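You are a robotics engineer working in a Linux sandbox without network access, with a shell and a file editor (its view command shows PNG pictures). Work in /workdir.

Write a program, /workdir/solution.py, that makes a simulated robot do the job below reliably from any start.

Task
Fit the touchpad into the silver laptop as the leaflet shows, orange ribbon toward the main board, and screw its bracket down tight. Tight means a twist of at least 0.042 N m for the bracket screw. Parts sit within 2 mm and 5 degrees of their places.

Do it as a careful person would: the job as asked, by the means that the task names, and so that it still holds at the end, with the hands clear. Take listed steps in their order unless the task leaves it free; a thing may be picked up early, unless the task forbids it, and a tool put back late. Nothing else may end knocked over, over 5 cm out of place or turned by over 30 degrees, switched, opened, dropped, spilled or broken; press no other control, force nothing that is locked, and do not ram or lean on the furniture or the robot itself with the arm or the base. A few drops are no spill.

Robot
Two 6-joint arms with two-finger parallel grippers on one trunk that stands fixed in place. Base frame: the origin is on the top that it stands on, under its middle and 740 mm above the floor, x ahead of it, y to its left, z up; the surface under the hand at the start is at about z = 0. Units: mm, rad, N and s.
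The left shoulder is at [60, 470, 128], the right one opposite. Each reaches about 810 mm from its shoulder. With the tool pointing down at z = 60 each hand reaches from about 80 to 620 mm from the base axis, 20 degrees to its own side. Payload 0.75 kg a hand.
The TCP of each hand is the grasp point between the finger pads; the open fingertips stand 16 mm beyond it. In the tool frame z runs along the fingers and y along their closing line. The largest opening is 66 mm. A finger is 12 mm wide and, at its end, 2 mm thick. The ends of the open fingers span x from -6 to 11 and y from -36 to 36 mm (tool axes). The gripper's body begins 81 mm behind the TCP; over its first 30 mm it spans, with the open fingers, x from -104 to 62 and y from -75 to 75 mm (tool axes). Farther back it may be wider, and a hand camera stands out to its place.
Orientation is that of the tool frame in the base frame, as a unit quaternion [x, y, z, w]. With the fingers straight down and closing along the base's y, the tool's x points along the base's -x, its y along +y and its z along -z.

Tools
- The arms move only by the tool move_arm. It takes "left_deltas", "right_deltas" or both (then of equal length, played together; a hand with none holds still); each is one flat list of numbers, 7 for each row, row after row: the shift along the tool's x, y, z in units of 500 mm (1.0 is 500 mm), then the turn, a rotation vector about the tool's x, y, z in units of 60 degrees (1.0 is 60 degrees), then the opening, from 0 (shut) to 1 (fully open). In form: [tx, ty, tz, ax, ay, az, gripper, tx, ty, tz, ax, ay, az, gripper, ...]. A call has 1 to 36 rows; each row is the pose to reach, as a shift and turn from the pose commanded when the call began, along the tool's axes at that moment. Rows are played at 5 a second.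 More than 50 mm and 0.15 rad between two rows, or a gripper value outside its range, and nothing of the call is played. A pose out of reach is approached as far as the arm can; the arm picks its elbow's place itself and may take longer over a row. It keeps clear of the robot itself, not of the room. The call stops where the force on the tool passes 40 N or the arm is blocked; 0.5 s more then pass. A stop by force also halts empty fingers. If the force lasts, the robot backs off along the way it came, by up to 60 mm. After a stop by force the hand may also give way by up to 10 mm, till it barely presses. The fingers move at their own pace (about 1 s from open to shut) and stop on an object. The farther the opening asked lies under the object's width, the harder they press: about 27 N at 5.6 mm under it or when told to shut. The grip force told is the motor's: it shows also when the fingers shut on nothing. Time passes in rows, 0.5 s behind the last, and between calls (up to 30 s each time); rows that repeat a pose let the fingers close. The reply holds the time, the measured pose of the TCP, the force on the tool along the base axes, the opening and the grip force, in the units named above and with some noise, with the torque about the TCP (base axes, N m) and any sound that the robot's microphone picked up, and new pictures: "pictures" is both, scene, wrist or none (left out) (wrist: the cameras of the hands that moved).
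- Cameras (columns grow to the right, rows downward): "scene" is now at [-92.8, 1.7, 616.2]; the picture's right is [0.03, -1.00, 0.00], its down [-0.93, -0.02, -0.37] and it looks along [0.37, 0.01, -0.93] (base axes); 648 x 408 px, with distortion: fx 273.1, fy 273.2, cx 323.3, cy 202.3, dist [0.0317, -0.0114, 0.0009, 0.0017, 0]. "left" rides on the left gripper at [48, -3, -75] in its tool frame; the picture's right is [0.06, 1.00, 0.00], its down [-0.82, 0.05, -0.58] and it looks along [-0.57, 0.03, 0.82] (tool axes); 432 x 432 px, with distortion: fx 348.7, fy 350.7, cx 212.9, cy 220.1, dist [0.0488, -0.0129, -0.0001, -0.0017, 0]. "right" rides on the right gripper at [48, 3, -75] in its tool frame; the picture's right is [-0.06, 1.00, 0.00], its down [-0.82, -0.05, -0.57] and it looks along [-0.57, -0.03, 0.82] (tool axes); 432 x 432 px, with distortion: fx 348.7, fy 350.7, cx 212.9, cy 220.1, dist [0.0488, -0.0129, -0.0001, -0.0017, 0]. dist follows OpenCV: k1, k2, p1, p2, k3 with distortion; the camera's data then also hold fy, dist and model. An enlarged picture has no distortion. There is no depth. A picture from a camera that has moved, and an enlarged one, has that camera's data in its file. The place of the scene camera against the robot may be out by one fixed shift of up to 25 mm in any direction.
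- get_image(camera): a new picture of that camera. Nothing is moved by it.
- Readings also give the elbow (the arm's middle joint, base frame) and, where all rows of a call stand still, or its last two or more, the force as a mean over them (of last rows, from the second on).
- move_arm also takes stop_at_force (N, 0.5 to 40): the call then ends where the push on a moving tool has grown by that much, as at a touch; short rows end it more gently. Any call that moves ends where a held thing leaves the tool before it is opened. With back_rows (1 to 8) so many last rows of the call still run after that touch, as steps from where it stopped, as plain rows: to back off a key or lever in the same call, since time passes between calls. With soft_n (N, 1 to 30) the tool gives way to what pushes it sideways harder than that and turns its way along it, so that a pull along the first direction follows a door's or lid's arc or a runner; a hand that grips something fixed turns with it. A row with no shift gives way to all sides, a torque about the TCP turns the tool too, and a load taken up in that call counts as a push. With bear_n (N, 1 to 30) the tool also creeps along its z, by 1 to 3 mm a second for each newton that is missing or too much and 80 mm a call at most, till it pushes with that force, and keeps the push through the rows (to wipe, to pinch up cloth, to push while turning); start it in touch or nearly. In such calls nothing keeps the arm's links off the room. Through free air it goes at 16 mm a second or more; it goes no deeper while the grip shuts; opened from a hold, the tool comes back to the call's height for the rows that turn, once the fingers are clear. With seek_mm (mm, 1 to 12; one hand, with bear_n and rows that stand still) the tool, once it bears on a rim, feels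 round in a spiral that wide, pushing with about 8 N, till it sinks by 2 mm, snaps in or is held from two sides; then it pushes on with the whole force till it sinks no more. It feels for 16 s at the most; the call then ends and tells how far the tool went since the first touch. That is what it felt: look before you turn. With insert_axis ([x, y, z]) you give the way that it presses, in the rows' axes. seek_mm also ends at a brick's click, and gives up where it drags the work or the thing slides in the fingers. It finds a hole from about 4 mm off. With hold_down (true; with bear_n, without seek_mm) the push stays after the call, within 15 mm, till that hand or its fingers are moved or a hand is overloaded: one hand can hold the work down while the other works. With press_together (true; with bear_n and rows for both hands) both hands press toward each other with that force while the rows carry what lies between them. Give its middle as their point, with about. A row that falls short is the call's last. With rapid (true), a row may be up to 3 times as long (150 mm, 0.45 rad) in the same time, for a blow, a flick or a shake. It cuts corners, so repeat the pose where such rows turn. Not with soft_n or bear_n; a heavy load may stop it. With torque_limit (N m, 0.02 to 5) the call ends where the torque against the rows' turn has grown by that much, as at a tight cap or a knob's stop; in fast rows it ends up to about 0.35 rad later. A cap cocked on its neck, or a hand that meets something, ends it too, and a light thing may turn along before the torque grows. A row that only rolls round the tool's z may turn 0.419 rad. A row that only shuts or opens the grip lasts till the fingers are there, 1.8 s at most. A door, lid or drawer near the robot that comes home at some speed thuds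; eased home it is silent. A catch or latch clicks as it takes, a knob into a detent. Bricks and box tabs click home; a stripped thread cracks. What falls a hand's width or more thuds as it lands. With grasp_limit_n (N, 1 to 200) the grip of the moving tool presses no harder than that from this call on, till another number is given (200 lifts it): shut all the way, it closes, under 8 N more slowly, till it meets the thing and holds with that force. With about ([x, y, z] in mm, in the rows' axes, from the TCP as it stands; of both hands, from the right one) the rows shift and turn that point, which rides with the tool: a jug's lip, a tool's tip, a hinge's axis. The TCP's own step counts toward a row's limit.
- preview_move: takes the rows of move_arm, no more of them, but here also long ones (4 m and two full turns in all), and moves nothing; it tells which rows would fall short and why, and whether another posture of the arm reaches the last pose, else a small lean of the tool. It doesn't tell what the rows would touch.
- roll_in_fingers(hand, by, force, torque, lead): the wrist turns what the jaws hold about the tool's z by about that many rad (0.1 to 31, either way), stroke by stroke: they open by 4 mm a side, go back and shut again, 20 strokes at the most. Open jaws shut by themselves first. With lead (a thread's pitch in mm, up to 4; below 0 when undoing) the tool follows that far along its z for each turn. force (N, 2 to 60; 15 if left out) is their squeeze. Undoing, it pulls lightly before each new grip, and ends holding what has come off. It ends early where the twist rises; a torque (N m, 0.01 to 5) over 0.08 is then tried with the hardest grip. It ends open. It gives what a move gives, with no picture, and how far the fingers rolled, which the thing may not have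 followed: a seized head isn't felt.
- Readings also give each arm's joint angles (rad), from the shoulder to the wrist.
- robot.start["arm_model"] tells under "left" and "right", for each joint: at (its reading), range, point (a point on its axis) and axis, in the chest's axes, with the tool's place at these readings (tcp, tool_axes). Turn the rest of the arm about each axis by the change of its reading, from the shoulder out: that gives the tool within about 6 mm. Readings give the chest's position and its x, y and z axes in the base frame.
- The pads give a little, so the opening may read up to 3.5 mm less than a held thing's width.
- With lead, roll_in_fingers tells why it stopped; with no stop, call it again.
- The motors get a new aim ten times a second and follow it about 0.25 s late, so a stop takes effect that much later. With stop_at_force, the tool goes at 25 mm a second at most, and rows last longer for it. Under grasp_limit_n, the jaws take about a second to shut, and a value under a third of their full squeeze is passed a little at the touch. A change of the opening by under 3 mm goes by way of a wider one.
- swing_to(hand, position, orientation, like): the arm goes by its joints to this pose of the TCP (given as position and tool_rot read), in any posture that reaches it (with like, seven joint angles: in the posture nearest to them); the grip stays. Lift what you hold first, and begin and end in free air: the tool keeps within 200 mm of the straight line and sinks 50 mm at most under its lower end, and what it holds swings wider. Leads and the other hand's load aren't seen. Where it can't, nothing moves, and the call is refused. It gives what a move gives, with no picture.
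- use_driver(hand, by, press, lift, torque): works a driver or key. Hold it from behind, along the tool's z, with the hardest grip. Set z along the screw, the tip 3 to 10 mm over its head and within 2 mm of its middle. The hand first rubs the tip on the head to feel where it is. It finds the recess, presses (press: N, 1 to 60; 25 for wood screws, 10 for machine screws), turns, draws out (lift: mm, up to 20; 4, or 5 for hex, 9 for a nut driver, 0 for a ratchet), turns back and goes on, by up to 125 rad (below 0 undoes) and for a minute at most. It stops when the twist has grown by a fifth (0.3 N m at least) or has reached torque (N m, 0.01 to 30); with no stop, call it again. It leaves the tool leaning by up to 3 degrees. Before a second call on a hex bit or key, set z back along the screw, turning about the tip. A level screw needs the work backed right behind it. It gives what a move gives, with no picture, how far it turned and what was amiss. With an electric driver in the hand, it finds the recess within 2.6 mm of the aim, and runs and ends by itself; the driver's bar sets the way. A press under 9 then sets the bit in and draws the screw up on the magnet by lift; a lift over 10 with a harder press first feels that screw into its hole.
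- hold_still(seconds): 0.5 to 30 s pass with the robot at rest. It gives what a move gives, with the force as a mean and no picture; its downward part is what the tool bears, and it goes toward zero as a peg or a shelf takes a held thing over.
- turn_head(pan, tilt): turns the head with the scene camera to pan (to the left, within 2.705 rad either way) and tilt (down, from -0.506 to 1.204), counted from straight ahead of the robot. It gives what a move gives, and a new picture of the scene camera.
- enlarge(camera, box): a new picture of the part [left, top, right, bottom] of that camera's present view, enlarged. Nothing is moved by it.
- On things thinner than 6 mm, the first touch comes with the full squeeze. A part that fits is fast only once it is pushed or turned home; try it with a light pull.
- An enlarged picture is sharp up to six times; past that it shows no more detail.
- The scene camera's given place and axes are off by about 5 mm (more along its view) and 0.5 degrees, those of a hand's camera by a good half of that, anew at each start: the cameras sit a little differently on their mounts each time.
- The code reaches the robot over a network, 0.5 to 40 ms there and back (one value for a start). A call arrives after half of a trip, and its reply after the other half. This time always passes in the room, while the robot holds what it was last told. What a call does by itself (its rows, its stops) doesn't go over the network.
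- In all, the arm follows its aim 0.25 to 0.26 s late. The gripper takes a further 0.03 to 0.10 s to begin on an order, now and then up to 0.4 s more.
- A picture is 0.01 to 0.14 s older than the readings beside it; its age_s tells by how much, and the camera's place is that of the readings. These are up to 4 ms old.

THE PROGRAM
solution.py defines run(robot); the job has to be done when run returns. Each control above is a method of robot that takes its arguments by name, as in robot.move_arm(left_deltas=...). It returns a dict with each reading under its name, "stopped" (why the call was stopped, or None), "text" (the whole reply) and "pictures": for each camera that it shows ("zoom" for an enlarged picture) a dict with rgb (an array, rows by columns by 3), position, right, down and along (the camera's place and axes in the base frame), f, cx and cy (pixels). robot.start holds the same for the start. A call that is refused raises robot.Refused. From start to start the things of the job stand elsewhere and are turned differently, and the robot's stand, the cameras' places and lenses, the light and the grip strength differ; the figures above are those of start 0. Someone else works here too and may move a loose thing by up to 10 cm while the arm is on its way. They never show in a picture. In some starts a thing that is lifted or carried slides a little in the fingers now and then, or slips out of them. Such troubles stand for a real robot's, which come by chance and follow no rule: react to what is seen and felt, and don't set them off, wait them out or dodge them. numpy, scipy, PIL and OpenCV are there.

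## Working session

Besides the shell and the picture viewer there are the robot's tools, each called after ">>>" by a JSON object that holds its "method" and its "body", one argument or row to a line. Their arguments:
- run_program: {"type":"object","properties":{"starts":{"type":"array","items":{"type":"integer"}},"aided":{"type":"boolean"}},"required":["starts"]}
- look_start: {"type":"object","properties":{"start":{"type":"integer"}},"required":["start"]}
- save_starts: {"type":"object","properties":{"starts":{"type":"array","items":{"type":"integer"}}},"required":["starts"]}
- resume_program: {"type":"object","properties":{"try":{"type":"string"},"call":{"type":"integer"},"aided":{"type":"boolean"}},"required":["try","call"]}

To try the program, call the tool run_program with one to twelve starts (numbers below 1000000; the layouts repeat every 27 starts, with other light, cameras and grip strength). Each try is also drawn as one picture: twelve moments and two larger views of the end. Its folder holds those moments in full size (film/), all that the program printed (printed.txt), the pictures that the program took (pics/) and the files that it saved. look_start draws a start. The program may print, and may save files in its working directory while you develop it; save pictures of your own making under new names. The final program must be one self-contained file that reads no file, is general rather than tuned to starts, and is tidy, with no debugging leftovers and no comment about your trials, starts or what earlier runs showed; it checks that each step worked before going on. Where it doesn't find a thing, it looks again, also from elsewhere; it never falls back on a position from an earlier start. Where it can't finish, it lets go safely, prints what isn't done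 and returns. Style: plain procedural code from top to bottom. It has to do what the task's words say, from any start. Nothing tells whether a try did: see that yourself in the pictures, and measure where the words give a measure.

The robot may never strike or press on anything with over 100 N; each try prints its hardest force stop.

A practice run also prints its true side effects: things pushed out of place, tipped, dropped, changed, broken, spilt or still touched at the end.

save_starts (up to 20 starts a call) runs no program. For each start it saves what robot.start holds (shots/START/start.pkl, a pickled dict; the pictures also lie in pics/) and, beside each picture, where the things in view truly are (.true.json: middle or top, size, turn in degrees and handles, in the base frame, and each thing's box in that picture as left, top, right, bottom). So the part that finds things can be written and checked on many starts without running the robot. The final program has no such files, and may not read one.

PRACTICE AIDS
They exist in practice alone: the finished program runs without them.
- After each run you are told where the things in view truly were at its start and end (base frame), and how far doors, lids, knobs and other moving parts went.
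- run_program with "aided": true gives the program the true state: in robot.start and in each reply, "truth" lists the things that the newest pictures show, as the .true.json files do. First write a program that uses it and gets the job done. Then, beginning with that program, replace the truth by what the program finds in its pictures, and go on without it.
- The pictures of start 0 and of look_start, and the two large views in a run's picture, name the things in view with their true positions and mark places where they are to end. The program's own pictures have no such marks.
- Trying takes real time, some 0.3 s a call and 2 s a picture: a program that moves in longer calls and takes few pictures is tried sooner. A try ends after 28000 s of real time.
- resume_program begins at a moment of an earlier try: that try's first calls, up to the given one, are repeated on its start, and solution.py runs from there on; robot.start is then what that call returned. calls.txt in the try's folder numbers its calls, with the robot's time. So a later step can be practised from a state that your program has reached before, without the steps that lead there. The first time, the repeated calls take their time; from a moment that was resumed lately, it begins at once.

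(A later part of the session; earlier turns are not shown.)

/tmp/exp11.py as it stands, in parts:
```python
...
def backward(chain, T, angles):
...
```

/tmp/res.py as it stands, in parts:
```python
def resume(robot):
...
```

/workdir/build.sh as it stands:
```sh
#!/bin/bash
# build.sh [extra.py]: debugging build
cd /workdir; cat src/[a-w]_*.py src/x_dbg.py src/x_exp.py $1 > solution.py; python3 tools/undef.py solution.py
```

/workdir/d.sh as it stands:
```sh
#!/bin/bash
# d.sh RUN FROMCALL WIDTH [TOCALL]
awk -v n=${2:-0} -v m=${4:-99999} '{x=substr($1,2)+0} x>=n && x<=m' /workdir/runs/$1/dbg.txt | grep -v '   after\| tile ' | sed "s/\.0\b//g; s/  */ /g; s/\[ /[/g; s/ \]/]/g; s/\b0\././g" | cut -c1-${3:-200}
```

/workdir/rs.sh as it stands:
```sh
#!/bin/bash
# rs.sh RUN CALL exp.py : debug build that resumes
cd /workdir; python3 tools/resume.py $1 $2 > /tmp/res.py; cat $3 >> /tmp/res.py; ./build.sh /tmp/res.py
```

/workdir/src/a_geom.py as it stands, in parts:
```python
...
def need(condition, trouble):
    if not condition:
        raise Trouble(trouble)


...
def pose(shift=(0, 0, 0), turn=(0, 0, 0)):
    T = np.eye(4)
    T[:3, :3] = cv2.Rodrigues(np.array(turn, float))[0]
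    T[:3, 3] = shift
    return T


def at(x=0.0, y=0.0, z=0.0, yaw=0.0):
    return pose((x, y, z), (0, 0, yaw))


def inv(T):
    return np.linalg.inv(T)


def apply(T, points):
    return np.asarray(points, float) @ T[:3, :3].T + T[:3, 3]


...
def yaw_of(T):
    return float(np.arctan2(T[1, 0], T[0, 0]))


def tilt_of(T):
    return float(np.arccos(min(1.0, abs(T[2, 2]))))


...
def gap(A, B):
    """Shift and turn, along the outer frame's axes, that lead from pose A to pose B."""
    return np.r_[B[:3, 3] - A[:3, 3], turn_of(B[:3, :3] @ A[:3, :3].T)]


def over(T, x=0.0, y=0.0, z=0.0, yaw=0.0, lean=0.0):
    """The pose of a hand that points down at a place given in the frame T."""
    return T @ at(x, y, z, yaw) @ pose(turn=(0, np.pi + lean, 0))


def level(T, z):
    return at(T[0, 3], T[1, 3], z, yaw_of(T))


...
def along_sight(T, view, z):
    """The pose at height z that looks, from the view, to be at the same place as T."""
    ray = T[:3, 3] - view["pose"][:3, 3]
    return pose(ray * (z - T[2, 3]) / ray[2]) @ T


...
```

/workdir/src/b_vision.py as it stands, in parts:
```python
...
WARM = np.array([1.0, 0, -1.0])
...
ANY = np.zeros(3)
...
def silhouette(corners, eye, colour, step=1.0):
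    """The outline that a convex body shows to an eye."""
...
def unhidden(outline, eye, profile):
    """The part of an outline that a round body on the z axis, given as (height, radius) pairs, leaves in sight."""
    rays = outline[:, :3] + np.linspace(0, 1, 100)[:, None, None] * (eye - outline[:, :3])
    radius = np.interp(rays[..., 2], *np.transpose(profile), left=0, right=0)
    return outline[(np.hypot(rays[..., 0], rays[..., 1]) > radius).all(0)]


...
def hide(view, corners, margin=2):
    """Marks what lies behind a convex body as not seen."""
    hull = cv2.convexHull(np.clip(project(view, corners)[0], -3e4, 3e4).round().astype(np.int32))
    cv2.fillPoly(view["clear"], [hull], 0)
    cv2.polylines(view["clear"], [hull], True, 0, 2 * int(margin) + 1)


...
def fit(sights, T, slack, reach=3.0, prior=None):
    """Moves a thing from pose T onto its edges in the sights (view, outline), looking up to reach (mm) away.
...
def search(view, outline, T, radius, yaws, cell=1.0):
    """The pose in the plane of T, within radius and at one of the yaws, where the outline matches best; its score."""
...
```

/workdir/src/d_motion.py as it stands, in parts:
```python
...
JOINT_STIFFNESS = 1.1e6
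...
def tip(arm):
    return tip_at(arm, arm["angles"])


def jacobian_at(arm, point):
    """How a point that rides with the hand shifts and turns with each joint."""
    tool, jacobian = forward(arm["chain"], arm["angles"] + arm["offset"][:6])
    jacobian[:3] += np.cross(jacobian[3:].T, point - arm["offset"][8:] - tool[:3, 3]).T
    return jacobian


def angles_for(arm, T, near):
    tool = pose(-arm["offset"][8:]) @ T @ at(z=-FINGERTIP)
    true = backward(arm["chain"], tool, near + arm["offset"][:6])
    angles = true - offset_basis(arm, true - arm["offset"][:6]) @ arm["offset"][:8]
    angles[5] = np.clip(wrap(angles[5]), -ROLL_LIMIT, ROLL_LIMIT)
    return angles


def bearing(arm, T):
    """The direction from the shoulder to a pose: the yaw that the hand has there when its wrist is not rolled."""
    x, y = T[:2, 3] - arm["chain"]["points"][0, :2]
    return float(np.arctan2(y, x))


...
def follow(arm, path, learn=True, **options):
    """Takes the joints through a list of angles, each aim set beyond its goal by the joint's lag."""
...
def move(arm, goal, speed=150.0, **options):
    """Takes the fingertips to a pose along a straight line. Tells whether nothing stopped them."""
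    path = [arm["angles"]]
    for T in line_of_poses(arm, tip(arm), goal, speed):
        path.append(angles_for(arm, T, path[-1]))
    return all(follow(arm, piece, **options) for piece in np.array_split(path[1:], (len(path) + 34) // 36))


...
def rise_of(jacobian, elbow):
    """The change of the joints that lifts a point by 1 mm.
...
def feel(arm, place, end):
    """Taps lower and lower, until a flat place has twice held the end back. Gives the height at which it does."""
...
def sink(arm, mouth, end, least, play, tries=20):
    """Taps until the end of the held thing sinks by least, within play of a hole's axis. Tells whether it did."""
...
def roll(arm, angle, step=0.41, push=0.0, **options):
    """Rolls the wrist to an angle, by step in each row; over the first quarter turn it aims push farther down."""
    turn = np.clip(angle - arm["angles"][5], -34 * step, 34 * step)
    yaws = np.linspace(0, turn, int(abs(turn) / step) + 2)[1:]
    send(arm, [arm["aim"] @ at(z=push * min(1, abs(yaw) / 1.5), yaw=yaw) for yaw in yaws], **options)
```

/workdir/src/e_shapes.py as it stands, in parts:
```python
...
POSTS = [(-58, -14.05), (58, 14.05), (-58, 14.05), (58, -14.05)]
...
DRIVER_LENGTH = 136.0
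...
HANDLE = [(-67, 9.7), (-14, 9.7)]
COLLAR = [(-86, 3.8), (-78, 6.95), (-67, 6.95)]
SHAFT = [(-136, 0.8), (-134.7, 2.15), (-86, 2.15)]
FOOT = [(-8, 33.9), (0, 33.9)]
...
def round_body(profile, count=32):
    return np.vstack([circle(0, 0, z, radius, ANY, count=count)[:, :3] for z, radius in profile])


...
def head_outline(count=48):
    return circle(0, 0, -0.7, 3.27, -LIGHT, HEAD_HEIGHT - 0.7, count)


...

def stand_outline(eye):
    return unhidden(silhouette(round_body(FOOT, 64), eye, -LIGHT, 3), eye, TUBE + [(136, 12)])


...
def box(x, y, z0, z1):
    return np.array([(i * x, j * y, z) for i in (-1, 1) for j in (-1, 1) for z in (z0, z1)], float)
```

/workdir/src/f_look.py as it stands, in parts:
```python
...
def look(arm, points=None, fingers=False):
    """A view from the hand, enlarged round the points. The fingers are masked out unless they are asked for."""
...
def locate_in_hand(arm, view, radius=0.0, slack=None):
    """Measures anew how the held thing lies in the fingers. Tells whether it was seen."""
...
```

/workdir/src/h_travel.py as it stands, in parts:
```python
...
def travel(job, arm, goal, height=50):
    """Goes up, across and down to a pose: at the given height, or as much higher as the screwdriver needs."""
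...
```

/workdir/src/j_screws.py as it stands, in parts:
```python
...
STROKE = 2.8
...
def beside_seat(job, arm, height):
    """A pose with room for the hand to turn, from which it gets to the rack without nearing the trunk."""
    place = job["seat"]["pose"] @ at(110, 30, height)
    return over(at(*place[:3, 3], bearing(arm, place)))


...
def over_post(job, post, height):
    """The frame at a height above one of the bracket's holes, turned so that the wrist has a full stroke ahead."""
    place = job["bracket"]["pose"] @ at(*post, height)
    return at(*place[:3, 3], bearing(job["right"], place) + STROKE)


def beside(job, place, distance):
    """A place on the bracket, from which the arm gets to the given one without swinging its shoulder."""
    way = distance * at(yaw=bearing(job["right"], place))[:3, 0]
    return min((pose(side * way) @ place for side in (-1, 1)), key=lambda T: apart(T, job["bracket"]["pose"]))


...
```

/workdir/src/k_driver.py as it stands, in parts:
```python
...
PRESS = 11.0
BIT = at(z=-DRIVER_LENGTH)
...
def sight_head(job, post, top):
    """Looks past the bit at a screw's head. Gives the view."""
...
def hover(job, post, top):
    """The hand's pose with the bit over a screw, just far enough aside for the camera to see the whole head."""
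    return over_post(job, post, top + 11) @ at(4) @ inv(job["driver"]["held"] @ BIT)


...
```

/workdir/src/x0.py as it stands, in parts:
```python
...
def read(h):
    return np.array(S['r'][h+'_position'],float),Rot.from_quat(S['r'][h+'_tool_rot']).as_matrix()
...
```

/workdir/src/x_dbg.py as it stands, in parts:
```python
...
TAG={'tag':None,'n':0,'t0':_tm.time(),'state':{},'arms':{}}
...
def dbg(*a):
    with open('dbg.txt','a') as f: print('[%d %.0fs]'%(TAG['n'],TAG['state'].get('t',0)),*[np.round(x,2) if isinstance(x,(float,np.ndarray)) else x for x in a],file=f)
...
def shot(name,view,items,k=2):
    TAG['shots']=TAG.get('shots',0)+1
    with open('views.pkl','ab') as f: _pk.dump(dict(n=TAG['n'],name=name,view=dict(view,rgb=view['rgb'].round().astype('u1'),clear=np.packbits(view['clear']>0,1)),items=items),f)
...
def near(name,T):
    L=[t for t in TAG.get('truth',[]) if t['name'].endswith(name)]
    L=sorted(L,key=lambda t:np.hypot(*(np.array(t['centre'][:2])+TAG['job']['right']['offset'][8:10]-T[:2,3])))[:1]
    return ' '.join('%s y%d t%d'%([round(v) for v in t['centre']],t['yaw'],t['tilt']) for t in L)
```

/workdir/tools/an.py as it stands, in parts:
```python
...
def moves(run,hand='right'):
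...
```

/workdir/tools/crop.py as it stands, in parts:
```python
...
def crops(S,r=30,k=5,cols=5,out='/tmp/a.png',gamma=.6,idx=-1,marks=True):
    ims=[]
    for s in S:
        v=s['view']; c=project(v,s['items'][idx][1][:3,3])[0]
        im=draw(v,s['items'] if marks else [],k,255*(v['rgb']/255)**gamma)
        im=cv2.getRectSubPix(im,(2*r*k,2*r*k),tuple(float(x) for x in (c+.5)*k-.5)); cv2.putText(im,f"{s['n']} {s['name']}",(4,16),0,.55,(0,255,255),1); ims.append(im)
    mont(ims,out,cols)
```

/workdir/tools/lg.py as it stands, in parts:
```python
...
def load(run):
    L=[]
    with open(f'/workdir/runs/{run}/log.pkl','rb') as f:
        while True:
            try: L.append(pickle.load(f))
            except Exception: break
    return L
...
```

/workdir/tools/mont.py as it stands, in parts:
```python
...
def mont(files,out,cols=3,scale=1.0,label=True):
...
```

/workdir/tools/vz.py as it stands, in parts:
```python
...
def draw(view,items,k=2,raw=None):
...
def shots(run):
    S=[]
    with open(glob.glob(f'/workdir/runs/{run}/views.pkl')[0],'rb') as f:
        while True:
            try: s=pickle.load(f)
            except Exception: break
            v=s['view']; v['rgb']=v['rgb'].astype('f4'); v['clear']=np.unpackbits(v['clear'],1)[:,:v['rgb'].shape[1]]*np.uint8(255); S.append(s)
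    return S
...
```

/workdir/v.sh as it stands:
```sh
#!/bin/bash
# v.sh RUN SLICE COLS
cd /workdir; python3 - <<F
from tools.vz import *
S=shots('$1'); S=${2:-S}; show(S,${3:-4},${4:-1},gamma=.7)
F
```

View /tmp/a.png

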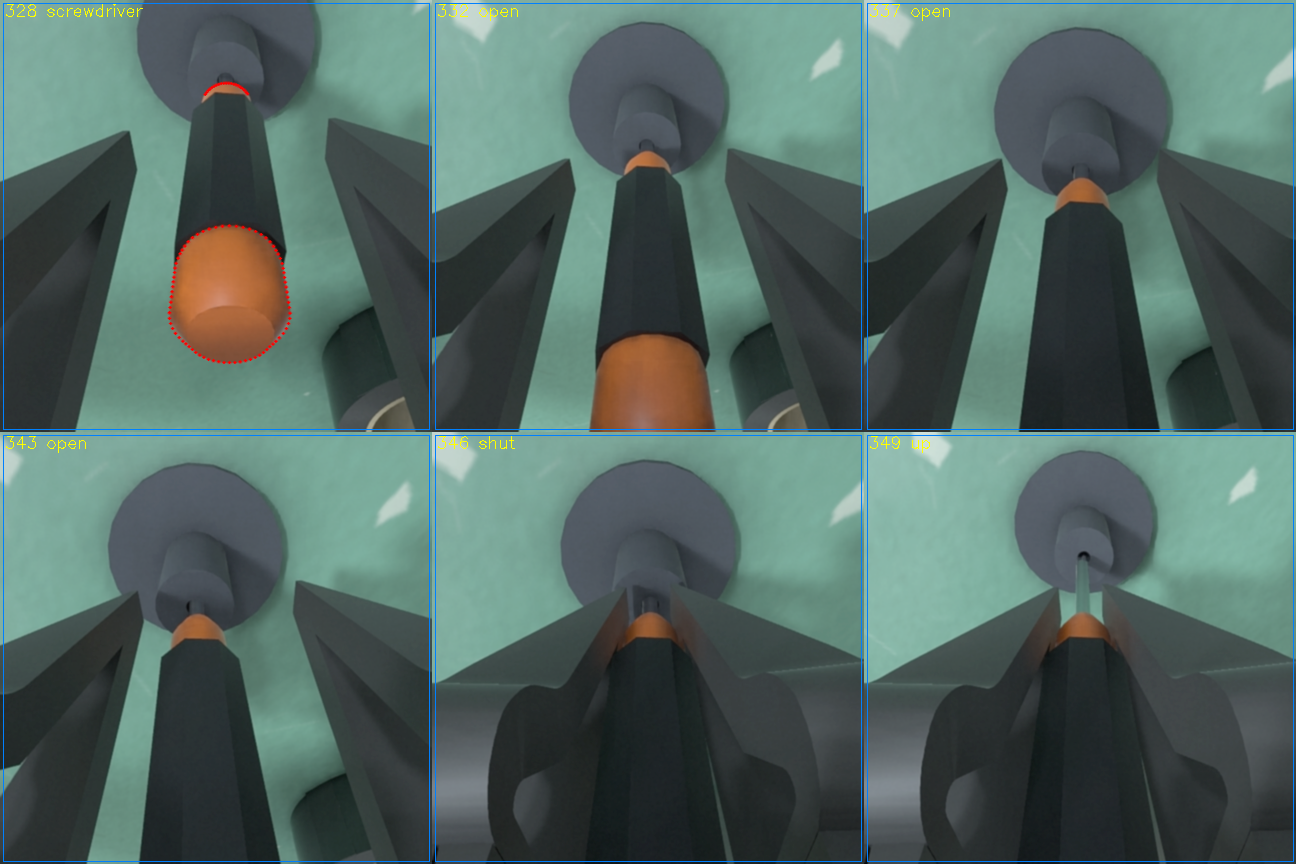

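```bash
cd /workdir; cat > exp/deep2.py <<'E'
def measure_bit(arm):
    driver = arm["holds"]
    view = look(arm, apply(tip(arm) @ driver["held"], box(10, 10, -DRIVER_LENGTH - 10, -70)), fingers=True)
    need(locate_in_hand(arm, view, 4, slack=[.5, .5, .5, 0.2, 0.2, 0.001]), "the screwdriver was not seen in the fingers")
    dbg('bit', (driver['held'] @ BIT)[:3, 3], driver['held'][:3,3], tilt_of(driver['held']) * 57.3)  # DBG
    for profile in (SHAFT, COLLAR):
        hide(view, apply(driver["pose"], round_body(profile)), 1)
    return view
def run(robot):
    job=resume(robot); arm=job['right']; post=POSTS[2]; screw=job['screw']; driver=job['driver']
    driver['outline']=lambda eye: unhidden(silhouette(round_body(COLLAR, 64), eye, WARM, .4), eye, HANDLE)
    driver['width']=12.3
    job["bracket"]["pose"][:2,3]+=(-2,-4.5)
    shot('mat',look(arm, apply(tip(arm) @ driver["held"], box(10, 10, -DRIVER_LENGTH - 10, -70)), fingers=True),[])
    move(arm,at(z=20)@tip(arm))
    goal = hover(job, post, 6.1)
    travel(job, arm, beside_seat(job, arm, goal[2, 3] + 25))
    shot('mat',look(arm, apply(tip(arm) @ driver["held"], box(10, 10, -DRIVER_LENGTH - 10, -70)), fingers=True),[])
    travel(job, arm, goal, goal[2, 3] + 3)
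    view = sight_head(job, post, 6.1)
E
./rs.sh 046_start0 349 exp/deep2.py
```

```text
(no output)
```

>>> {"method": "resume_program", "body": {
  "try": "046_start0",
  "call": 349,
  "aided": true
}}

```text
start 0: the program ran to its end; ended at 522 s after 10 calls; force stops 0; side effects: tp driver is still touched; picture: runs/047_start0/film.png
truly, at the start (base frame, mm): green touchpad middle [277.0, 342.0, 14.0], turned -103.0 degrees; touchpad bracket middle [190.0, 367.0, 16.0], turned -108.0 degrees; leaflet middle [497.0, 49.0, 133.0], turned -97.0 degrees; small screwdriver middle [325.0, -286.0, 76.0], turned -85.0 degrees; silver laptop middle [208.0, 30.0, 10.0], turned -90.0 degrees; screwdriver stand middle [324.0, -285.0, 23.0], turned -85.0 degrees; parts board middle [234.0, 354.0, 6.0], turned -106.0 degrees; duct tape middle [530.0, -390.0, 24.0], turned -90.0 degrees; screw rack middle [14.0, -237.0, 7.0], turned -77.0 degrees; mug middle [520.0, 430.0, 48.0], turned 60.0 degrees
truly, at the end (base frame, mm): green touchpad middle [139.0, 28.0, 11.0], turned -90.0 degrees; touchpad bracket middle [139.0, 28.0, 18.0], turned -90.0 degrees; bracket screw middle [125.0, 86.0, 17.0], turned 101.0 degrees; bracket screw middle [153.0, 86.0, 17.0], turned 96.0 degrees; small screwdriver middle [153.0, 82.0, 102.0], turned -147.0 degrees; silver laptop middle [208.0, 29.0, 10.0], turned -90.0 degrees; parts board middle [234.0, 354.0, 6.0], turned -106.0 degrees; leaflet middle [497.0, 49.0, 133.0], turned -97.0 degrees; mug middle [520.0, 430.0, 48.0], turned 60.0 degrees; screw rack middle [16.0, -236.0, 7.0], turned -77.0 degrees; screwdriver stand middle [325.0, -285.0, 23.0], turned -86.0 degrees
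```

```bash
cd /workdir; ./d.sh 047_start0 0 150;  ./v.sh 047_start0 'S' 4 1
```

```text
[359 522s] locate screwdriver 1 .83 [-.16 -.31 -.05 .3 -1.16 .] @ [141.76 88.05 170.25]
[359 522s] bit [1.31 .53 43.2] [-2.06 . -92.76] 1.44
[359 522s] locate screw .74 1 [.08 .74 .01 . -. .] @ [143.54 92.25 20.71]
```

View /tmp/a.png

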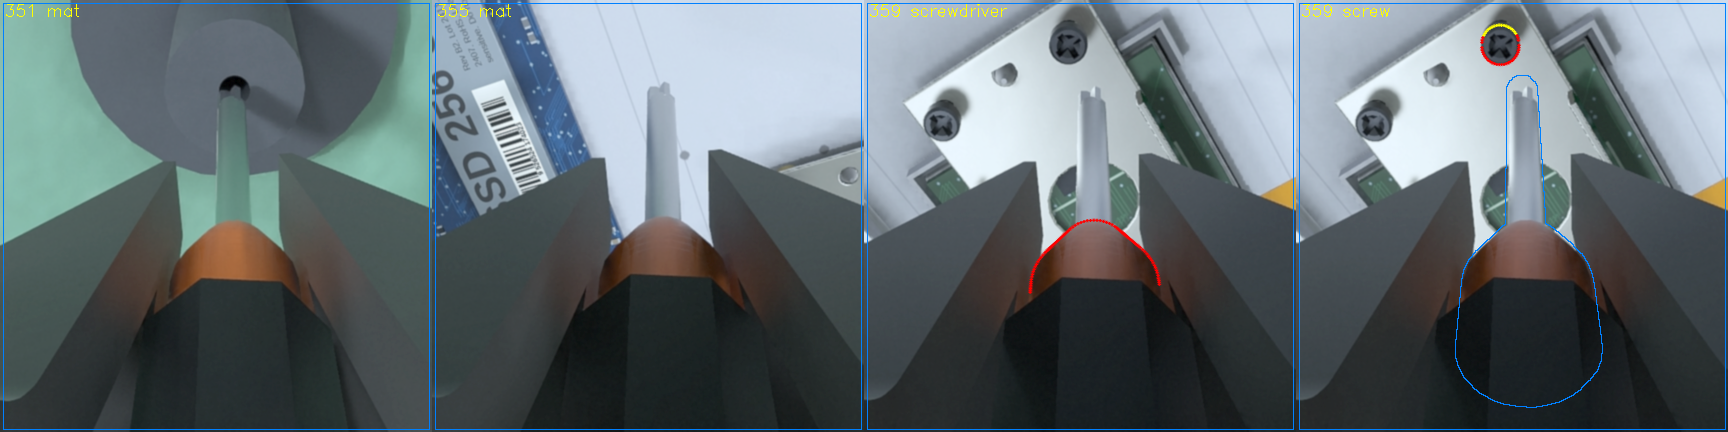

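```bash
cd /workdir; python3 - <<'E'
s=open('exp/deep2.py').read()
s=s[:s.index('def run')].replace('[.5, .5, .5,','[.02, .02, .1,')+'''
def run(robot):
    job=resume(robot); arm=job['right']; post=POSTS[2]; screw=job['screw']; driver=job['driver']
    driver['outline']=lambda eye: unhidden(silhouette(round_body(COLLAR, 64), eye, WARM, .4), eye, HANDLE)
    c=(driver['held']@at(z=-84))[:3,3]
    driver['held']=pose(c)@pose(turn=(0,1.5/52,0))@pose(-c)@driver['held']
    def close(name):
        v=look(arm, apply(tip(arm)@at(2,0,43), box(10,10,0,0)), fingers=True)
        D=tip(arm)@driver['held']
        shot(name, v, [(head_outline(), head),(silhouette(round_body(SHAFT), apply(inv(D), v['pose'][:3,3]), ANY), D)])
    top=6.0; floor=None
    for k in range(5):
        view = sight_head(job, post, top)
        end = driver["held"] @ BIT
        floor = floor or feel(arm, beside(job, level(screw["pose"], job["bracket"]["z"]), 9), end)
        head = along_sight(screw["pose"], view, floor + top)
        ok=sink(arm, head, end, 0.6, 1.5, 6)
        close('landed')
        lever = jacobian_at(arm, head[:3, 3])[2]
        roll(arm, STROKE, .41, PRESS * lever @ lever / JOINT_STIFFNESS, torque_limit=.04)
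        dbg('STROKE', ok, top, gap(head, tip(arm) @ end)[:3], arm['force'][2], arm['angles'][[2,5]], arm['width'], near('screw', head))
        close('rolled')
        top-=.42
        move(arm, hover(job, post, top) @ at(yaw=arm["angles"][5] + STROKE), 60, learn=False)
        roll(arm, -STROKE)
'''
open('exp/deep3.py','w').write(s)
E
./rs.sh 047_start0 359 exp/deep3.py
```

```text
(no output)
```

>>> {"method": "resume_program", "body": {
  "try": "047_start0",
  "call": 359,
  "aided": true
}}

```text
start 0: the program ran to its end; ended at 647 s after 76 calls; force stops 0; side effects: tp driver is still touched; picture: runs/048_start0/film.png
truly, at the start (base frame, mm): green touchpad middle [277.0, 342.0, 14.0], turned -103.0 degrees; touchpad bracket middle [190.0, 367.0, 16.0], turned -108.0 degrees; leaflet middle [497.0, 49.0, 133.0], turned -97.0 degrees; small screwdriver middle [325.0, -286.0, 76.0], turned -85.0 degrees; silver laptop middle [208.0, 30.0, 10.0], turned -90.0 degrees; screwdriver stand middle [324.0, -285.0, 23.0], turned -85.0 degrees; parts board middle [234.0, 354.0, 6.0], turned -106.0 degrees; duct tape middle [530.0, -390.0, 24.0], turned -90.0 degrees; screw rack middle [14.0, -237.0, 7.0], turned -77.0 degrees; mug middle [520.0, 430.0, 48.0], turned 60.0 degrees
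truly, at the end (base frame, mm): green touchpad middle [137.0, 24.0, 11.0], turned -89.0 degrees; touchpad bracket middle [138.0, 24.0, 18.0], turned -89.0 degrees; bracket screw middle [122.0, 81.0, 17.0], turned 102.0 degrees; bracket screw middle [150.0, 82.0, 16.0], turned 28.0 degrees; small screwdriver middle [148.0, 76.0, 91.0], turned -153.0 degrees; silver laptop middle [207.0, 25.0, 10.0], turned -89.0 degrees; parts board middle [234.0, 354.0, 6.0], turned -106.0 degrees; leaflet middle [497.0, 49.0, 133.0], turned -97.0 degrees; mug middle [520.0, 430.0, 48.0], turned 60.0 degrees; screw rack middle [16.0, -236.0, 7.0], turned -77.0 degrees; screwdriver stand middle [325.0, -285.0, 23.0], turned -86.0 degrees
truly, parts that move: flat brown box left back ear turns from 90 (shut) to 0 (open) degrees: 0 at the start, 0 to 0 on the way, 0 at the end; flat brown box left lid wing turns from 90 (shut) to 0 (open) degrees: 0 at the start, 0 to 0 on the way, 0 at the end
```

```bash
cd /workdir; ./d.sh 048_start0 0 150 | grep -v 'locate screwdriver';  python3 - <<E
from tools.vz import *
S=[s for s in shots('048_start0') if s['name'] in('landed','rolled')]
ims=[]
for s in S:
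    im=draw(s['view'],s['items'],2,255*(s['view']['rgb']/255)**.6)[240:620,260:600].copy()
    cv2.putText(im,f"{s['n']} {s['name']}",(4,16),0,.55,(0,255,255),1)
    ims.append(im)
mont(ims[::2]+ims[1::2],'/tmp/a.png',5)
E
```

```text
[361 522s] bit [2.77 .51 43.1] [-4.12 -. -92.72] 2.91
[361 522s] locate screw .74 .96 [-.05 .78 .01 . -. -.] @ [143.4 92.28 20.61]
[362 525s] tap -4 [-.3 .05 .57] 3.8 3.76
[363 527s] tap -4 [.63 .09 .29] 2.2 3.7
[364 530s] tap -4 [-.26 .23 3.4] .9 3.99
[365 532s] tap 1 [.35 .52 .49] 4.7 3.51
[366 534s] tap 1.11 [-.09 -.24 .52] 3.8 3.64
[367 536s] tap 1.8 [.12 -2.38 -5.16] 1.3 4.25
[368 539s] tap 1.8 [-.04 .18 .] 5 3.33
[369 541s] tap 1.8 [.65 -.08 -.14] 3.9 3.47
[370 544s] tap 1.8 [.28 .29 -.09] 5.5 3.34
[371 546s] tap 1.8 [.77 -.34 -.13] 4.1 3.51
[372 548s] tap 1.8 [-.83 .03 -.01] 4.7 3.55
[375 553s] STROKE False 6 [.86 1.16 -2.44] 2.5 [.58 2.79] 12.3 [150, 82, 17] y-68 t0
[381 558s] bit [3.02 .55 43.09] [-4.12 -. -92.72] 3.02
[381 558s] locate screw .6 .66 [-1.98 -4.04 . . -. -.] @ [141.42 88.25 20.18]
[382 561s] tap 1.8 [.68 .53 -.01] 3.9 3.76
[383 563s] tap 1.8 [.05 .1 .31] 5.5 3.69
[384 566s] tap 1.8 [.2 -.2 .29] 4.7 3.59
[385 568s] tap 1.8 [-.01 -.49 .29] 5.1 3.73
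[386 570s] tap 1.8 [.71 -.39 .3] 3.9 3.72
[387 572s] tap 1.8 [-.25 .33 .31] 5.1 3.56
[390 578s] STROKE False 5.58 [-1.58 .87 .08] 3 [.65 2.79] 12.3 [150, 82, 17] y140 t0
[396 583s] bit [3.13 .55 43.09] [-4.12 -. -92.72] 3.07
[396 583s] locate screw .73 1 [-.65 -.66 .01 . -. .] @ [140.77 87.59 19.77]
[397 586s] tap 1.8 [-2.56 -.37 -3.1] 2.6 3.82
[398 588s] tap 1.8 [-.8 .48 .13] 5 3.65
[399 590s] tap 1.8 [.69 .94 .61] 5.1 3.19
[400 593s] tap 1.8 [-2.3 -.14 -2.39] 2.6 3.92
[401 595s] tap 1.8 [.64 .81 .38] 4.7 3.53
[402 597s] tap 1.8 [.51 -1.69 -5.03] 2.1 4.02
[405 602s] STROKE False 5.16 [-4.72 -.32 -4.68] -.7 [.65 2.8] 12.3 [150, 82, 17] y139 t0
[411 608s] bit [3.15 .51 43.09] [-4.12 -. -92.71] 3.07
[411 608s] locate screw .71 .97 [.03 -.12 .01 . -. -.] @ [140.8 87.47 19.35]
[412 610s] tap 1.8 [.98 .5 .93] 4.3 3.48
[413 612s] tap 1.8 [.88 .91 .93] 5.5 3.4
[414 615s] tap 1.8 [.57 .73 .94] 4.1 3.5
[415 617s] tap 1.8 [.25 -1.88 -4.71] 1.9 4.26
[416 620s] tap 1.8 [.15 -1.57 -4.6] 1.6 4.2
[417 622s] tap 1.8 [-.37 1.38 .85] 5.2 3.43
[420 626s] STROKE False 4.74 [-2.22 2.21 .75] 7.8 [.66 2.79] 12.3 [150, 82, 16] y27 t0
[426 632s] bit [3.24 .52 43.09] [-4.12 -. -92.71] 3.11
[426 632s] locate screw .75 .97 [-.26 -.18 .01 . -. .] @ [140.54 87.29 18.93]
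[427 635s] tap 1.8 [-.49 .25 1.21] 4.8 3.83
[428 637s] tap 1.8 [.06 -1.41 -4.31] 2.2 4.19
[431 642s] STROKE True 4.32 [-3.83 -.12 -3.83] 1.2 [.66 2.79] 12.3 [150, 82, 16] y28 t0
```

View /tmp/a.png

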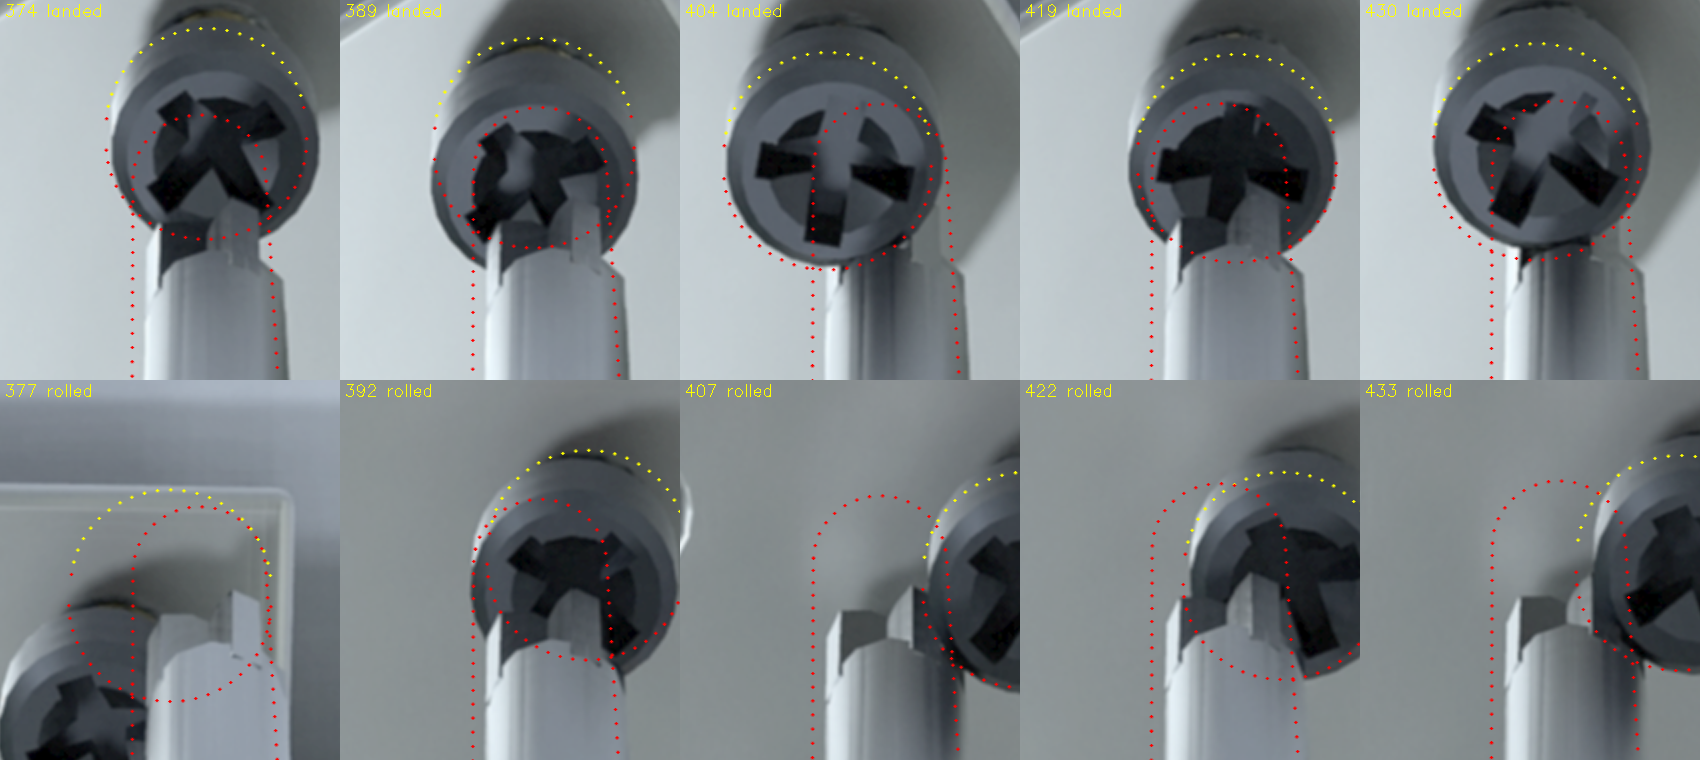

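```bash
cd /workdir; cat exp/tap.py; cat tools/an.py; python3 - <<E
from tools.vz import *
L=load('048_start0'); arm=L[5]['arms']['right']
for name,p in (('far drv',(143,92,20+43)),('far fing',(143,92,20)),('near drv',(143,-24,63)),('near fing',(143,-24,20))):
    T=over(at(*p)); T=over(at(*p,bearing(arm,T)))
    arm['angles']=angles_for(arm,T,arm['angles']); J=jacobian_at(arm,np.array([*p[:2],20.]))
    r=at(yaw=bearing(arm,T))[:3,0]
    print(name,arm['angles'],'dz',J[2,1:4],'dr',r@J[:3,1:4],'rise',inv(J)[1:4,2]*1e3,'out',(inv(J)[:,:3]@r)[1:4]*1e3,'rise_of',rise_of(J,arm['angles'][2])[1:4]*1e3)
print(arm['lag']*1e3, arm['offset'])
E
```

```text
def run(robot):
    job=resume(robot); arm=job['right']; screw=job['screw']; br=job['bracket']
    br['outline']=br['later_outline']; screw['outline']=held_head_outline()
    post=POSTS[0]; end=screw['held']@at(z=-SCREW_LENGTH)
    m2=at(z=-1.4)@over_post(job,(post[0]+6,post[1]+6),0); goal=m2@inv(end)
    dbg(arm['lag']*1000)
    for name,zs,comp in (('plain',(14,14,14,8,2,-4,-10,-10),0),('comp',(2,4,4,2,0,-2,-4,-4.5),1),('slow',(14,14,14,12,10,8,6,4,2,0,-2,-4,-6,-8,-10,-10),0)):
        M=[]
        for k in range(12):
            path=np.array([angles_for(arm,at(z=z)@goal,arm['angles']) for z in zs])
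            if comp: follow(arm,path,False)
            else: send(arm,[forward(arm['chain'],q+arm['lag'][:,0])[0] for q in path])
            M.append(np.r_[gap(m2,tip(arm)@end)[:3],arm['force'][2]])
        M=np.array(M); dbg(name,'\n',M.T,M.mean(0),M.std(0))
from tools.lg import *
import importlib.util,subprocess
src=''.join(open(f).read() for f in sorted(glob.glob('/workdir/src/[a-w]_*.py')))
src='\n'.join(l for l in src.split('\n') if not l.endswith('# DBG'))
exec(src)
def moves(run,hand='right'):
    L=load(run); out=[]
    for l in L:
        if l['what']=='move_arm' and hand+'_deltas' in l['kw']:
            a=dict(l['arms'][hand]); before=a['angles']; take_readings(a,l)
            r=np.array(l['kw'][hand+'_deltas']).reshape(-1,7)
            aim=a['aim']@pose(r[-1,:3]*500,r[-1,3:6]*np.pi/3)
            T,J=forward(a['chain'],a['angles'])
            w=np.r_[l[hand+'_wrist_force'],np.array(l[hand+'_moment'])*1000]
            out.append(dict(n=l['n'],t=l['t'],rows=len(r),q=a['angles'],dq=a['angles']-before,lag=backward(a['chain'],aim,a['angles'])-a['angles'],tau=-J.T@w,w=w,T=T,aim=aim,J=J,text=l['text'],kw=l['kw'],truth=l.get('truth')))
    return out
far drv [ 1.409  0.856  0.734 -0.024  1.573 -0.094] dz [-565.551 -299.607   -0.01 ] dr [-105.609 -256.692    4.623] rise [-0.003 -3.328 -0.   ] out [  6.612 -12.473  -0.   ] rise_of [ 1.5   -6.162 -0.   ]
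far fing [ 1.409  0.872  0.847 -0.024  1.443 -0.094] dz [-565.551 -297.187   -0.01 ] dr [-105.609 -252.352    3.815] rise [-0.717 -1.997 -0.   ] out [  5.501 -10.464  -0.   ] rise_of [ 1.5   -6.213 -0.   ]
near drv [ 1.367  0.391  1.548 -0.024  1.223 -0.099] dz [-451.52 -281.51   -0.01] dr [-105.599 -359.808    5.494] rise [-1.154 -1.698 -0.   ] out [ 3.16  -5.067  0.   ] rise_of [-1.154 -1.698 -0.   ]
near fing [ 1.367  0.448  1.61  -0.024  1.103 -0.099] dz [-451.52  -267.297   -0.009] dr [-105.599 -349.711    4.342] rise [-1.503 -1.2   -0.   ] out [ 2.961 -5.     0.   ] rise_of [-1.503 -1.2   -0.   ]
[[ -0.402   1.322]
 [-10.396   6.896]
 [  6.366   6.255]
 [  8.324   2.946]
 [ -4.223   3.268]
 [ -0.375   3.303]] [-0.003  0.002 -0.02   0.024  0.001  0.075 -0.002 -0.    -9.692  4.097 -2.374]
```

```bash
cd /workdir; cat > exp/tap2.py <<'E'
def run(robot):
    job=resume(robot); arm=job['right']; post=POSTS[2]
    end=over(at(0,0,43)); place=over_post(job,post,14); place=beside(job,place,10)
    move(arm,place@inv(end))
    goal=angles_for(arm,place@inv(end),arm['angles']); J=jacobian_at(arm,place[:3,3])
    def way(s):
        rise=inv(J)[:,2]
        return rise+(s-rise[1])*np.r_[0,1,np.linalg.solve(J[:3,2:5],-J[:3,1]),0]
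    R=at(yaw=-bearing(arm,place))[:3,:3]
    for name,s,zs,kw in (('out',.0015,(5,11,16,17,13,9.7,6.5,3.2,0),{}),('down slow',-.0009,(22,0),dict(stop_at_force=40)),('down fast',-.0009,(12,25,25,15,0),{}),('down fast2',-.0009,(12,25,25,18,9,0),{}),('slant',-.0035,(5,11,16,17,13,9.7,6.5,3.2,0),{})):
        M=[]; t=TAG['state']['t']
        for k in range(14):
            follow(arm,[goal+z*way(s) for z in zs],False,**kw)
            M.append(np.r_[R@gap(place,tip(arm)@end)[:3],arm['force'][2],1e3*(backward(arm['chain'],arm['aim'],arm['angles'])-arm['angles'])[1:3]])
        M=np.array(M)[1:]; dbg(name,(TAG['state']['t']-t)/14,M.mean(0),M.std(0),M[:,2])
E
./rs.sh 047_start0 359 exp/tap2.py
```

```text
(no output)
```

>>> {"method": "resume_program", "body": {
  "try": "047_start0",
  "call": 359
}}

```text
start 0: the program ran to its end; ended at 695 s after 71 calls; force stops 0; side effects: tp driver is still touched; picture: runs/049_start0/film.png
truly, at the start (base frame, mm): green touchpad middle [277.0, 342.0, 14.0], turned -103.0 degrees; touchpad bracket middle [190.0, 367.0, 16.0], turned -108.0 degrees; leaflet middle [497.0, 49.0, 133.0], turned -97.0 degrees; small screwdriver middle [325.0, -286.0, 76.0], turned -85.0 degrees; silver laptop middle [208.0, 30.0, 10.0], turned -90.0 degrees; screwdriver stand middle [324.0, -285.0, 23.0], turned -85.0 degrees; parts board middle [234.0, 354.0, 6.0], turned -106.0 degrees; duct tape middle [530.0, -390.0, 24.0], turned -90.0 degrees; screw rack middle [14.0, -237.0, 7.0], turned -77.0 degrees; mug middle [520.0, 430.0, 48.0], turned 60.0 degrees
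truly, at the end (base frame, mm): green touchpad middle [139.0, 28.0, 11.0], turned -90.0 degrees; touchpad bracket middle [139.0, 28.0, 18.0], turned -90.0 degrees; bracket screw middle [125.0, 86.0, 17.0], turned 101.0 degrees; bracket screw middle [153.0, 86.0, 17.0], turned 96.0 degrees; small screwdriver middle [152.0, 74.0, 97.0], turned -147.0 degrees; silver laptop middle [208.0, 29.0, 10.0], turned -90.0 degrees; parts board middle [234.0, 354.0, 6.0], turned -106.0 degrees; leaflet middle [497.0, 49.0, 133.0], turned -97.0 degrees; mug middle [520.0, 430.0, 48.0], turned 60.0 degrees; screw rack middle [16.0, -236.0, 7.0], turned -77.0 degrees; screwdriver stand middle [325.0, -285.0, 23.0], turned -86.0 degrees
```

```bash
cd /workdir; ./d.sh 049_start0 0 250
```

```text
[374 555s] out 2.34 [-1.04 -.55 -1.47 .06 -38.1 20.42] [.25 .28 .39 .35 2.48 4.79] [-1.65 -1.11 -1.33 -2.43 -1.03 -1.42 -1. -1.03 -1.44 -1.82 -1.74 -1.51 -1.62]
[388 616s] down slow 4.39 [-1.93 -1.04 -2.85 2.18 1.64 5.87] [1.01 1.04 1.12 1.09 5.2 6.84] [-3. -2.15 -1.71 -3.12 -4.03 -4.47 -4.5 -1.7 -1.8 -2.86 -1.92 -1.4 -4.35]
[402 638s] down fast 1.54 [-1.17 -.48 -1.21 2.72 -3.24 20.33] [.5 .47 .89 .39 3.23 5.63] [.27 -1.02 -2.3 -.61 -.63 .09 -1.6 -2.13 -2.02 -1.72 -2.23 -1.73 -.13]
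[416 663s] down fast2 1.76 [-1.37 -.86 -2.28 2.22 -1.64 13.81] [.64 .2 1.22 1.4 4.56 7.26] [-1.82 -1.48 -1.4 -1.74 -1.82 -2.62 -1.31 -5.37 -4.03 -3.53 -1.72 -1.71 -1.12]
[430 695s] slant 2.34 [-.17 -.79 1.18 -2.62 -.64 -3.14] [.38 .16 .45 .95 2.71 4.92] [1.01 1.62 1.49 .88 1.61 .83 1.8 .39 1.31 1.1 .39 1.62 1.31]
```

```bash
cd /workdir; python3 - <<E
from tools.an import *
M=moves('046_start0')
for m in M[-16:]:
    if m['rows']>1 or m['n']>333: print(m['n'],m['rows'],'dq',np.round(m['dq'][:5]*1e3,1),'lag',np.round(m['lag'][:5]*1e3,1),'tau',np.round(m['tau'][:5]/1e3,2),m['w'][:3])
M=moves('049_start0')
for a in range(5):
    X=M[2+14*a:15+14*a]; print(np.round(np.mean([m['lag'][:5]*1e3 for m in X],0),1),np.round(np.mean([m['tau'][:5]/1e3 for m in X],0),2),np.round(np.mean([m['w'][:3] for m in X],0),1))
lag=np.array([m['lag'] for m in M]); tau=np.array([m['tau'] for m in M])
for j in range(5): print(j,np.polyfit(lag[:,j],tau[:,j]/1e3,1),np.corrcoef(lag[:,j],tau[:,j])[0,1])
E
```

```text
330 9 dq [  2.   30.5  32.6   0.4 -64.9] lag [ 1.7  0.9  9.7 -3.8 -1.7] tau [0.05 0.91 1.68 0.13 0.38] [2.8 1.6 3.2]
333 5 dq [ -0.6  12.6  17.4  -0.2 -29.8] lag [ 0.1  4.4  8.9 -4.8 -4.2] tau [-0.08  0.99  0.94 -0.06 -0.06] [0.3 0.6 3.5]
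334 3 dq [  0.3  10.1   9.3   0.  -17. ] lag [ 0.2  4.2 10.  -5.  -7.5] tau [-0.26  0.99  1.04 -0.15 -0.04] [0.3 1.3 3.6]
335 2 dq [  0.1   8.4   3.4   0.1 -11.5] lag [-0.9  2.6 13.3 -5.8 -9.6] tau [-0.05  1.15  1.23 -0.03 -0.01] [0.9 0.9 4.1]
336 1 dq [-0.1  0.5  2.3 -0.  -3.3] lag [-0.8  2.1 11.  -5.7 -6.3] tau [-0.13  1.02  1.39 -0.06  0.17] [1.5 1.5 3.5]
338 2 dq [ -0.9  -0.2   4.1  -1.4 -11.2] lag [-0.1 -6.1 11.8 -4.6 -5.4] tau [ 0.02  1.34  2.4  -0.03  0.66] [3.7 2.6 4. ]
339 3 dq [  0.3   0.    0.6   6.8 -13.7] lag [ 1.6 12.8 16.1 -5.  -1.9] tau [0.26 4.01 4.21 0.29 0.44] [ 3.6  1.3 12.5]
340 5 dq [-0.3 -0.4  0.6 -0.2 -7.6] lag [  1.4  18.7  20.3 -12.3  -4.4] tau [0.03 5.84 5.19 0.03 0.21] [ 1.8  1.2 18.2]
341 6 dq [ 0.6  0.4  0.3 -3.4 -7.3] lag [ 1.1 23.8 24.7 -8.9 -7.3] tau [ 0.04  7.12  5.51 -0.07 -0.19] [-0.1  0.1 22.4]
342 1 dq [-0.1 -0.3  0.5 -0.1 -1.3] lag [ 1.3 24.1 24.2 -8.8 -6. ] tau [ 0.12  7.37  5.71  0.02 -0.25] [ 0.2 -0.2 23.4]
344 2 dq [ 0.8 -5.2  8.2 -3.1 20.5] lag [  0.5  29.3  16.   -5.7 -26.5] tau [ 0.16  9.62  4.    0.23 -3.14] [-8.5 -6.5 34.8]
345 1 dq [-0.1 -0.   0.1  0.1 -1.9] lag [  0.6  29.3  15.9  -5.8 -24.6] tau [ 0.12  9.02  3.76  0.2  -2.95] [-8.  -6.  32.7]
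347 9 dq [  0.2 -57.5 -90.6   5.3 168. ] lag [ -0.5 -12.5 -10.5  -6.    4.2] tau [-0.09 -1.61 -1.37 -0.03  0.19] [-0.3  0.1 -5.6]
348 1 dq [-0.1 -0.2 -1.  -0.   0.4] lag [ -0.4 -12.4  -9.5  -6.    3.8] tau [-0.18 -1.64 -1.33 -0.01  0.26] [-0.2  0.3 -5.8]
[ -0.5 -38.1  20.4   8.9 -12. ] [-0.06  0.7   3.92 -0.01  3.61] [ 3.2 18.9  0.1]
[ 0.5  1.6  5.9  8.7 -2.3] [-0.05  1.07  0.58 -0.02 -0.08] [-0.   0.4  2.2]
[ -0.4  -3.2  20.3   8.4 -12.6] [-0.12  1.39  1.08 -0.04  0.23] [0.1 2.3 2.7]
[ 0.1 -1.6 13.8  8.7 -7.2] [-0.01  1.08  0.54  0.   -0.13] [-0.   0.1  2.2]
[ 0.1 -0.6 -3.1  8.4  0.7] [-0.12 -1.88 -3.66 -0.05 -2.68] [ -2.7 -14.2  -2.6]
0 [-14.178  -0.085] -0.05466263792973139
1 [-6.575  0.449] -0.08062686624676246
2 [163.062  -1.332] 0.7052488163687716
3 [ 2.383 -0.046] 0.03085603922682799
4 [-192.779   -1.059] -0.620993915082346
```

```bash
cd /workdir; python3 - <<'E'
from tools.ed import *
sub('b_vision.py','np.linspace(0, 1, 100)[:, None, None] *','np.linspace(0, 1, 100)[:, None, None] ** 2 *')
sub('e_shapes.py','SHAFT = [(-136, 0.8), (-134.7, 2.15), (-86, 2.15)]','SHAFT = [(7.5, 2.15), (40, 2.15)]\nBLADE = [(0, 1.28), (1.4, 2.15), (7.5, 2.15)]',
'def stand_outline(eye):','''def bit_outline(eye):
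    """The two crossed blades and the shaft above them, about the screwdriver's end."""
    blade = np.vstack([box(radius, 0.46, z, z) for z, radius in BLADE])
    blades = np.vstack([silhouette(corners, eye, ANY, 0.25) for corners in (blade, blade[:, [1, 0, 2]])])
    shaft = silhouette(round_body(SHAFT, 48), eye, ANY)
    return np.vstack([unhidden(blades[blades[:, 2] < 7], eye, SHAFT), shaft[shaft[:, 2] < 35]])


def stand_outline(eye):''')
E
python3 - <<'E'
from tools.crop import *
out=[]
for r in ('047_start0','048_start0'):
  L=load(r)
  for s in shots(r):
    if s['name'] not in('mat','screwdriver'): continue
    arm=[l for l in L if l['n']==s['n']][0]['arms']['right']
    v=s['view']; v['clear'][3:-3,3:-3]=255
    res=[]
    for ph in (-.39,.39):
        T=tip(arm)@at(0,0,43)@pose(turn=(0,np.pi,0))@at(yaw=ph)
        o=bit_outline(apply(inv(T),v['pose'][:3,3]))
        T,sc=search(v,o,T,4,[0],.12)
        o=bit_outline(apply(inv(T),v['pose'][:3,3]))
        T,sh,_=fit([(v,o)],T,[3,3,.01,.02,.002,.1],.4)
        H=inv(tip(arm))@T; res.append((sc,sh,H[:3,3],np.degrees(yaw_of(pose(turn=(0,np.pi,0))@H)),o,T))
    print(s['n'],*[f"{a[0]:.2f} {a[1]:.2f} {np.round(a[2][:2],2)} {a[3]:.0f} |" for a in res],len(o))
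    b=max(res,key=lambda a:a[0]); out.append(dict(s,items=[(b[4],b[5])]))
crops(out,32,6,4)
E
```

```text
351 0.21 0.29 [3.54 1.51] -22 | 0.26 0.60 [0.3  0.46] 30 | 187
355 0.33 0.82 [-0.14  0.84] -28 | 0.28 0.26 [-4.56 -0.36] 27 | 188
359 0.33 0.49 [-0.19  0.83] -28 | 0.40 0.44 [-1.59  1.02] 36 | 190
361 0.39 0.56 [-0.26  0.85] -30 | 0.38 0.52 [-1.6   0.87] 27 | 190
381 0.49 0.52 [-0.05  0.87] -28 | 0.46 0.57 [-1.29  1.08] 38 | 190
396 0.51 0.55 [0.04 0.89] -28 | 0.48 0.53 [-1.53  1.01] 37 | 190
411 0.52 0.53 [0.09 0.89] -28 | 0.47 0.46 [-1.51  1.22] 21 | 190
426 0.52 0.57 [0.15 0.87] -28 | 0.51 0.44 [-1.51  1.21] 22 | 190
```

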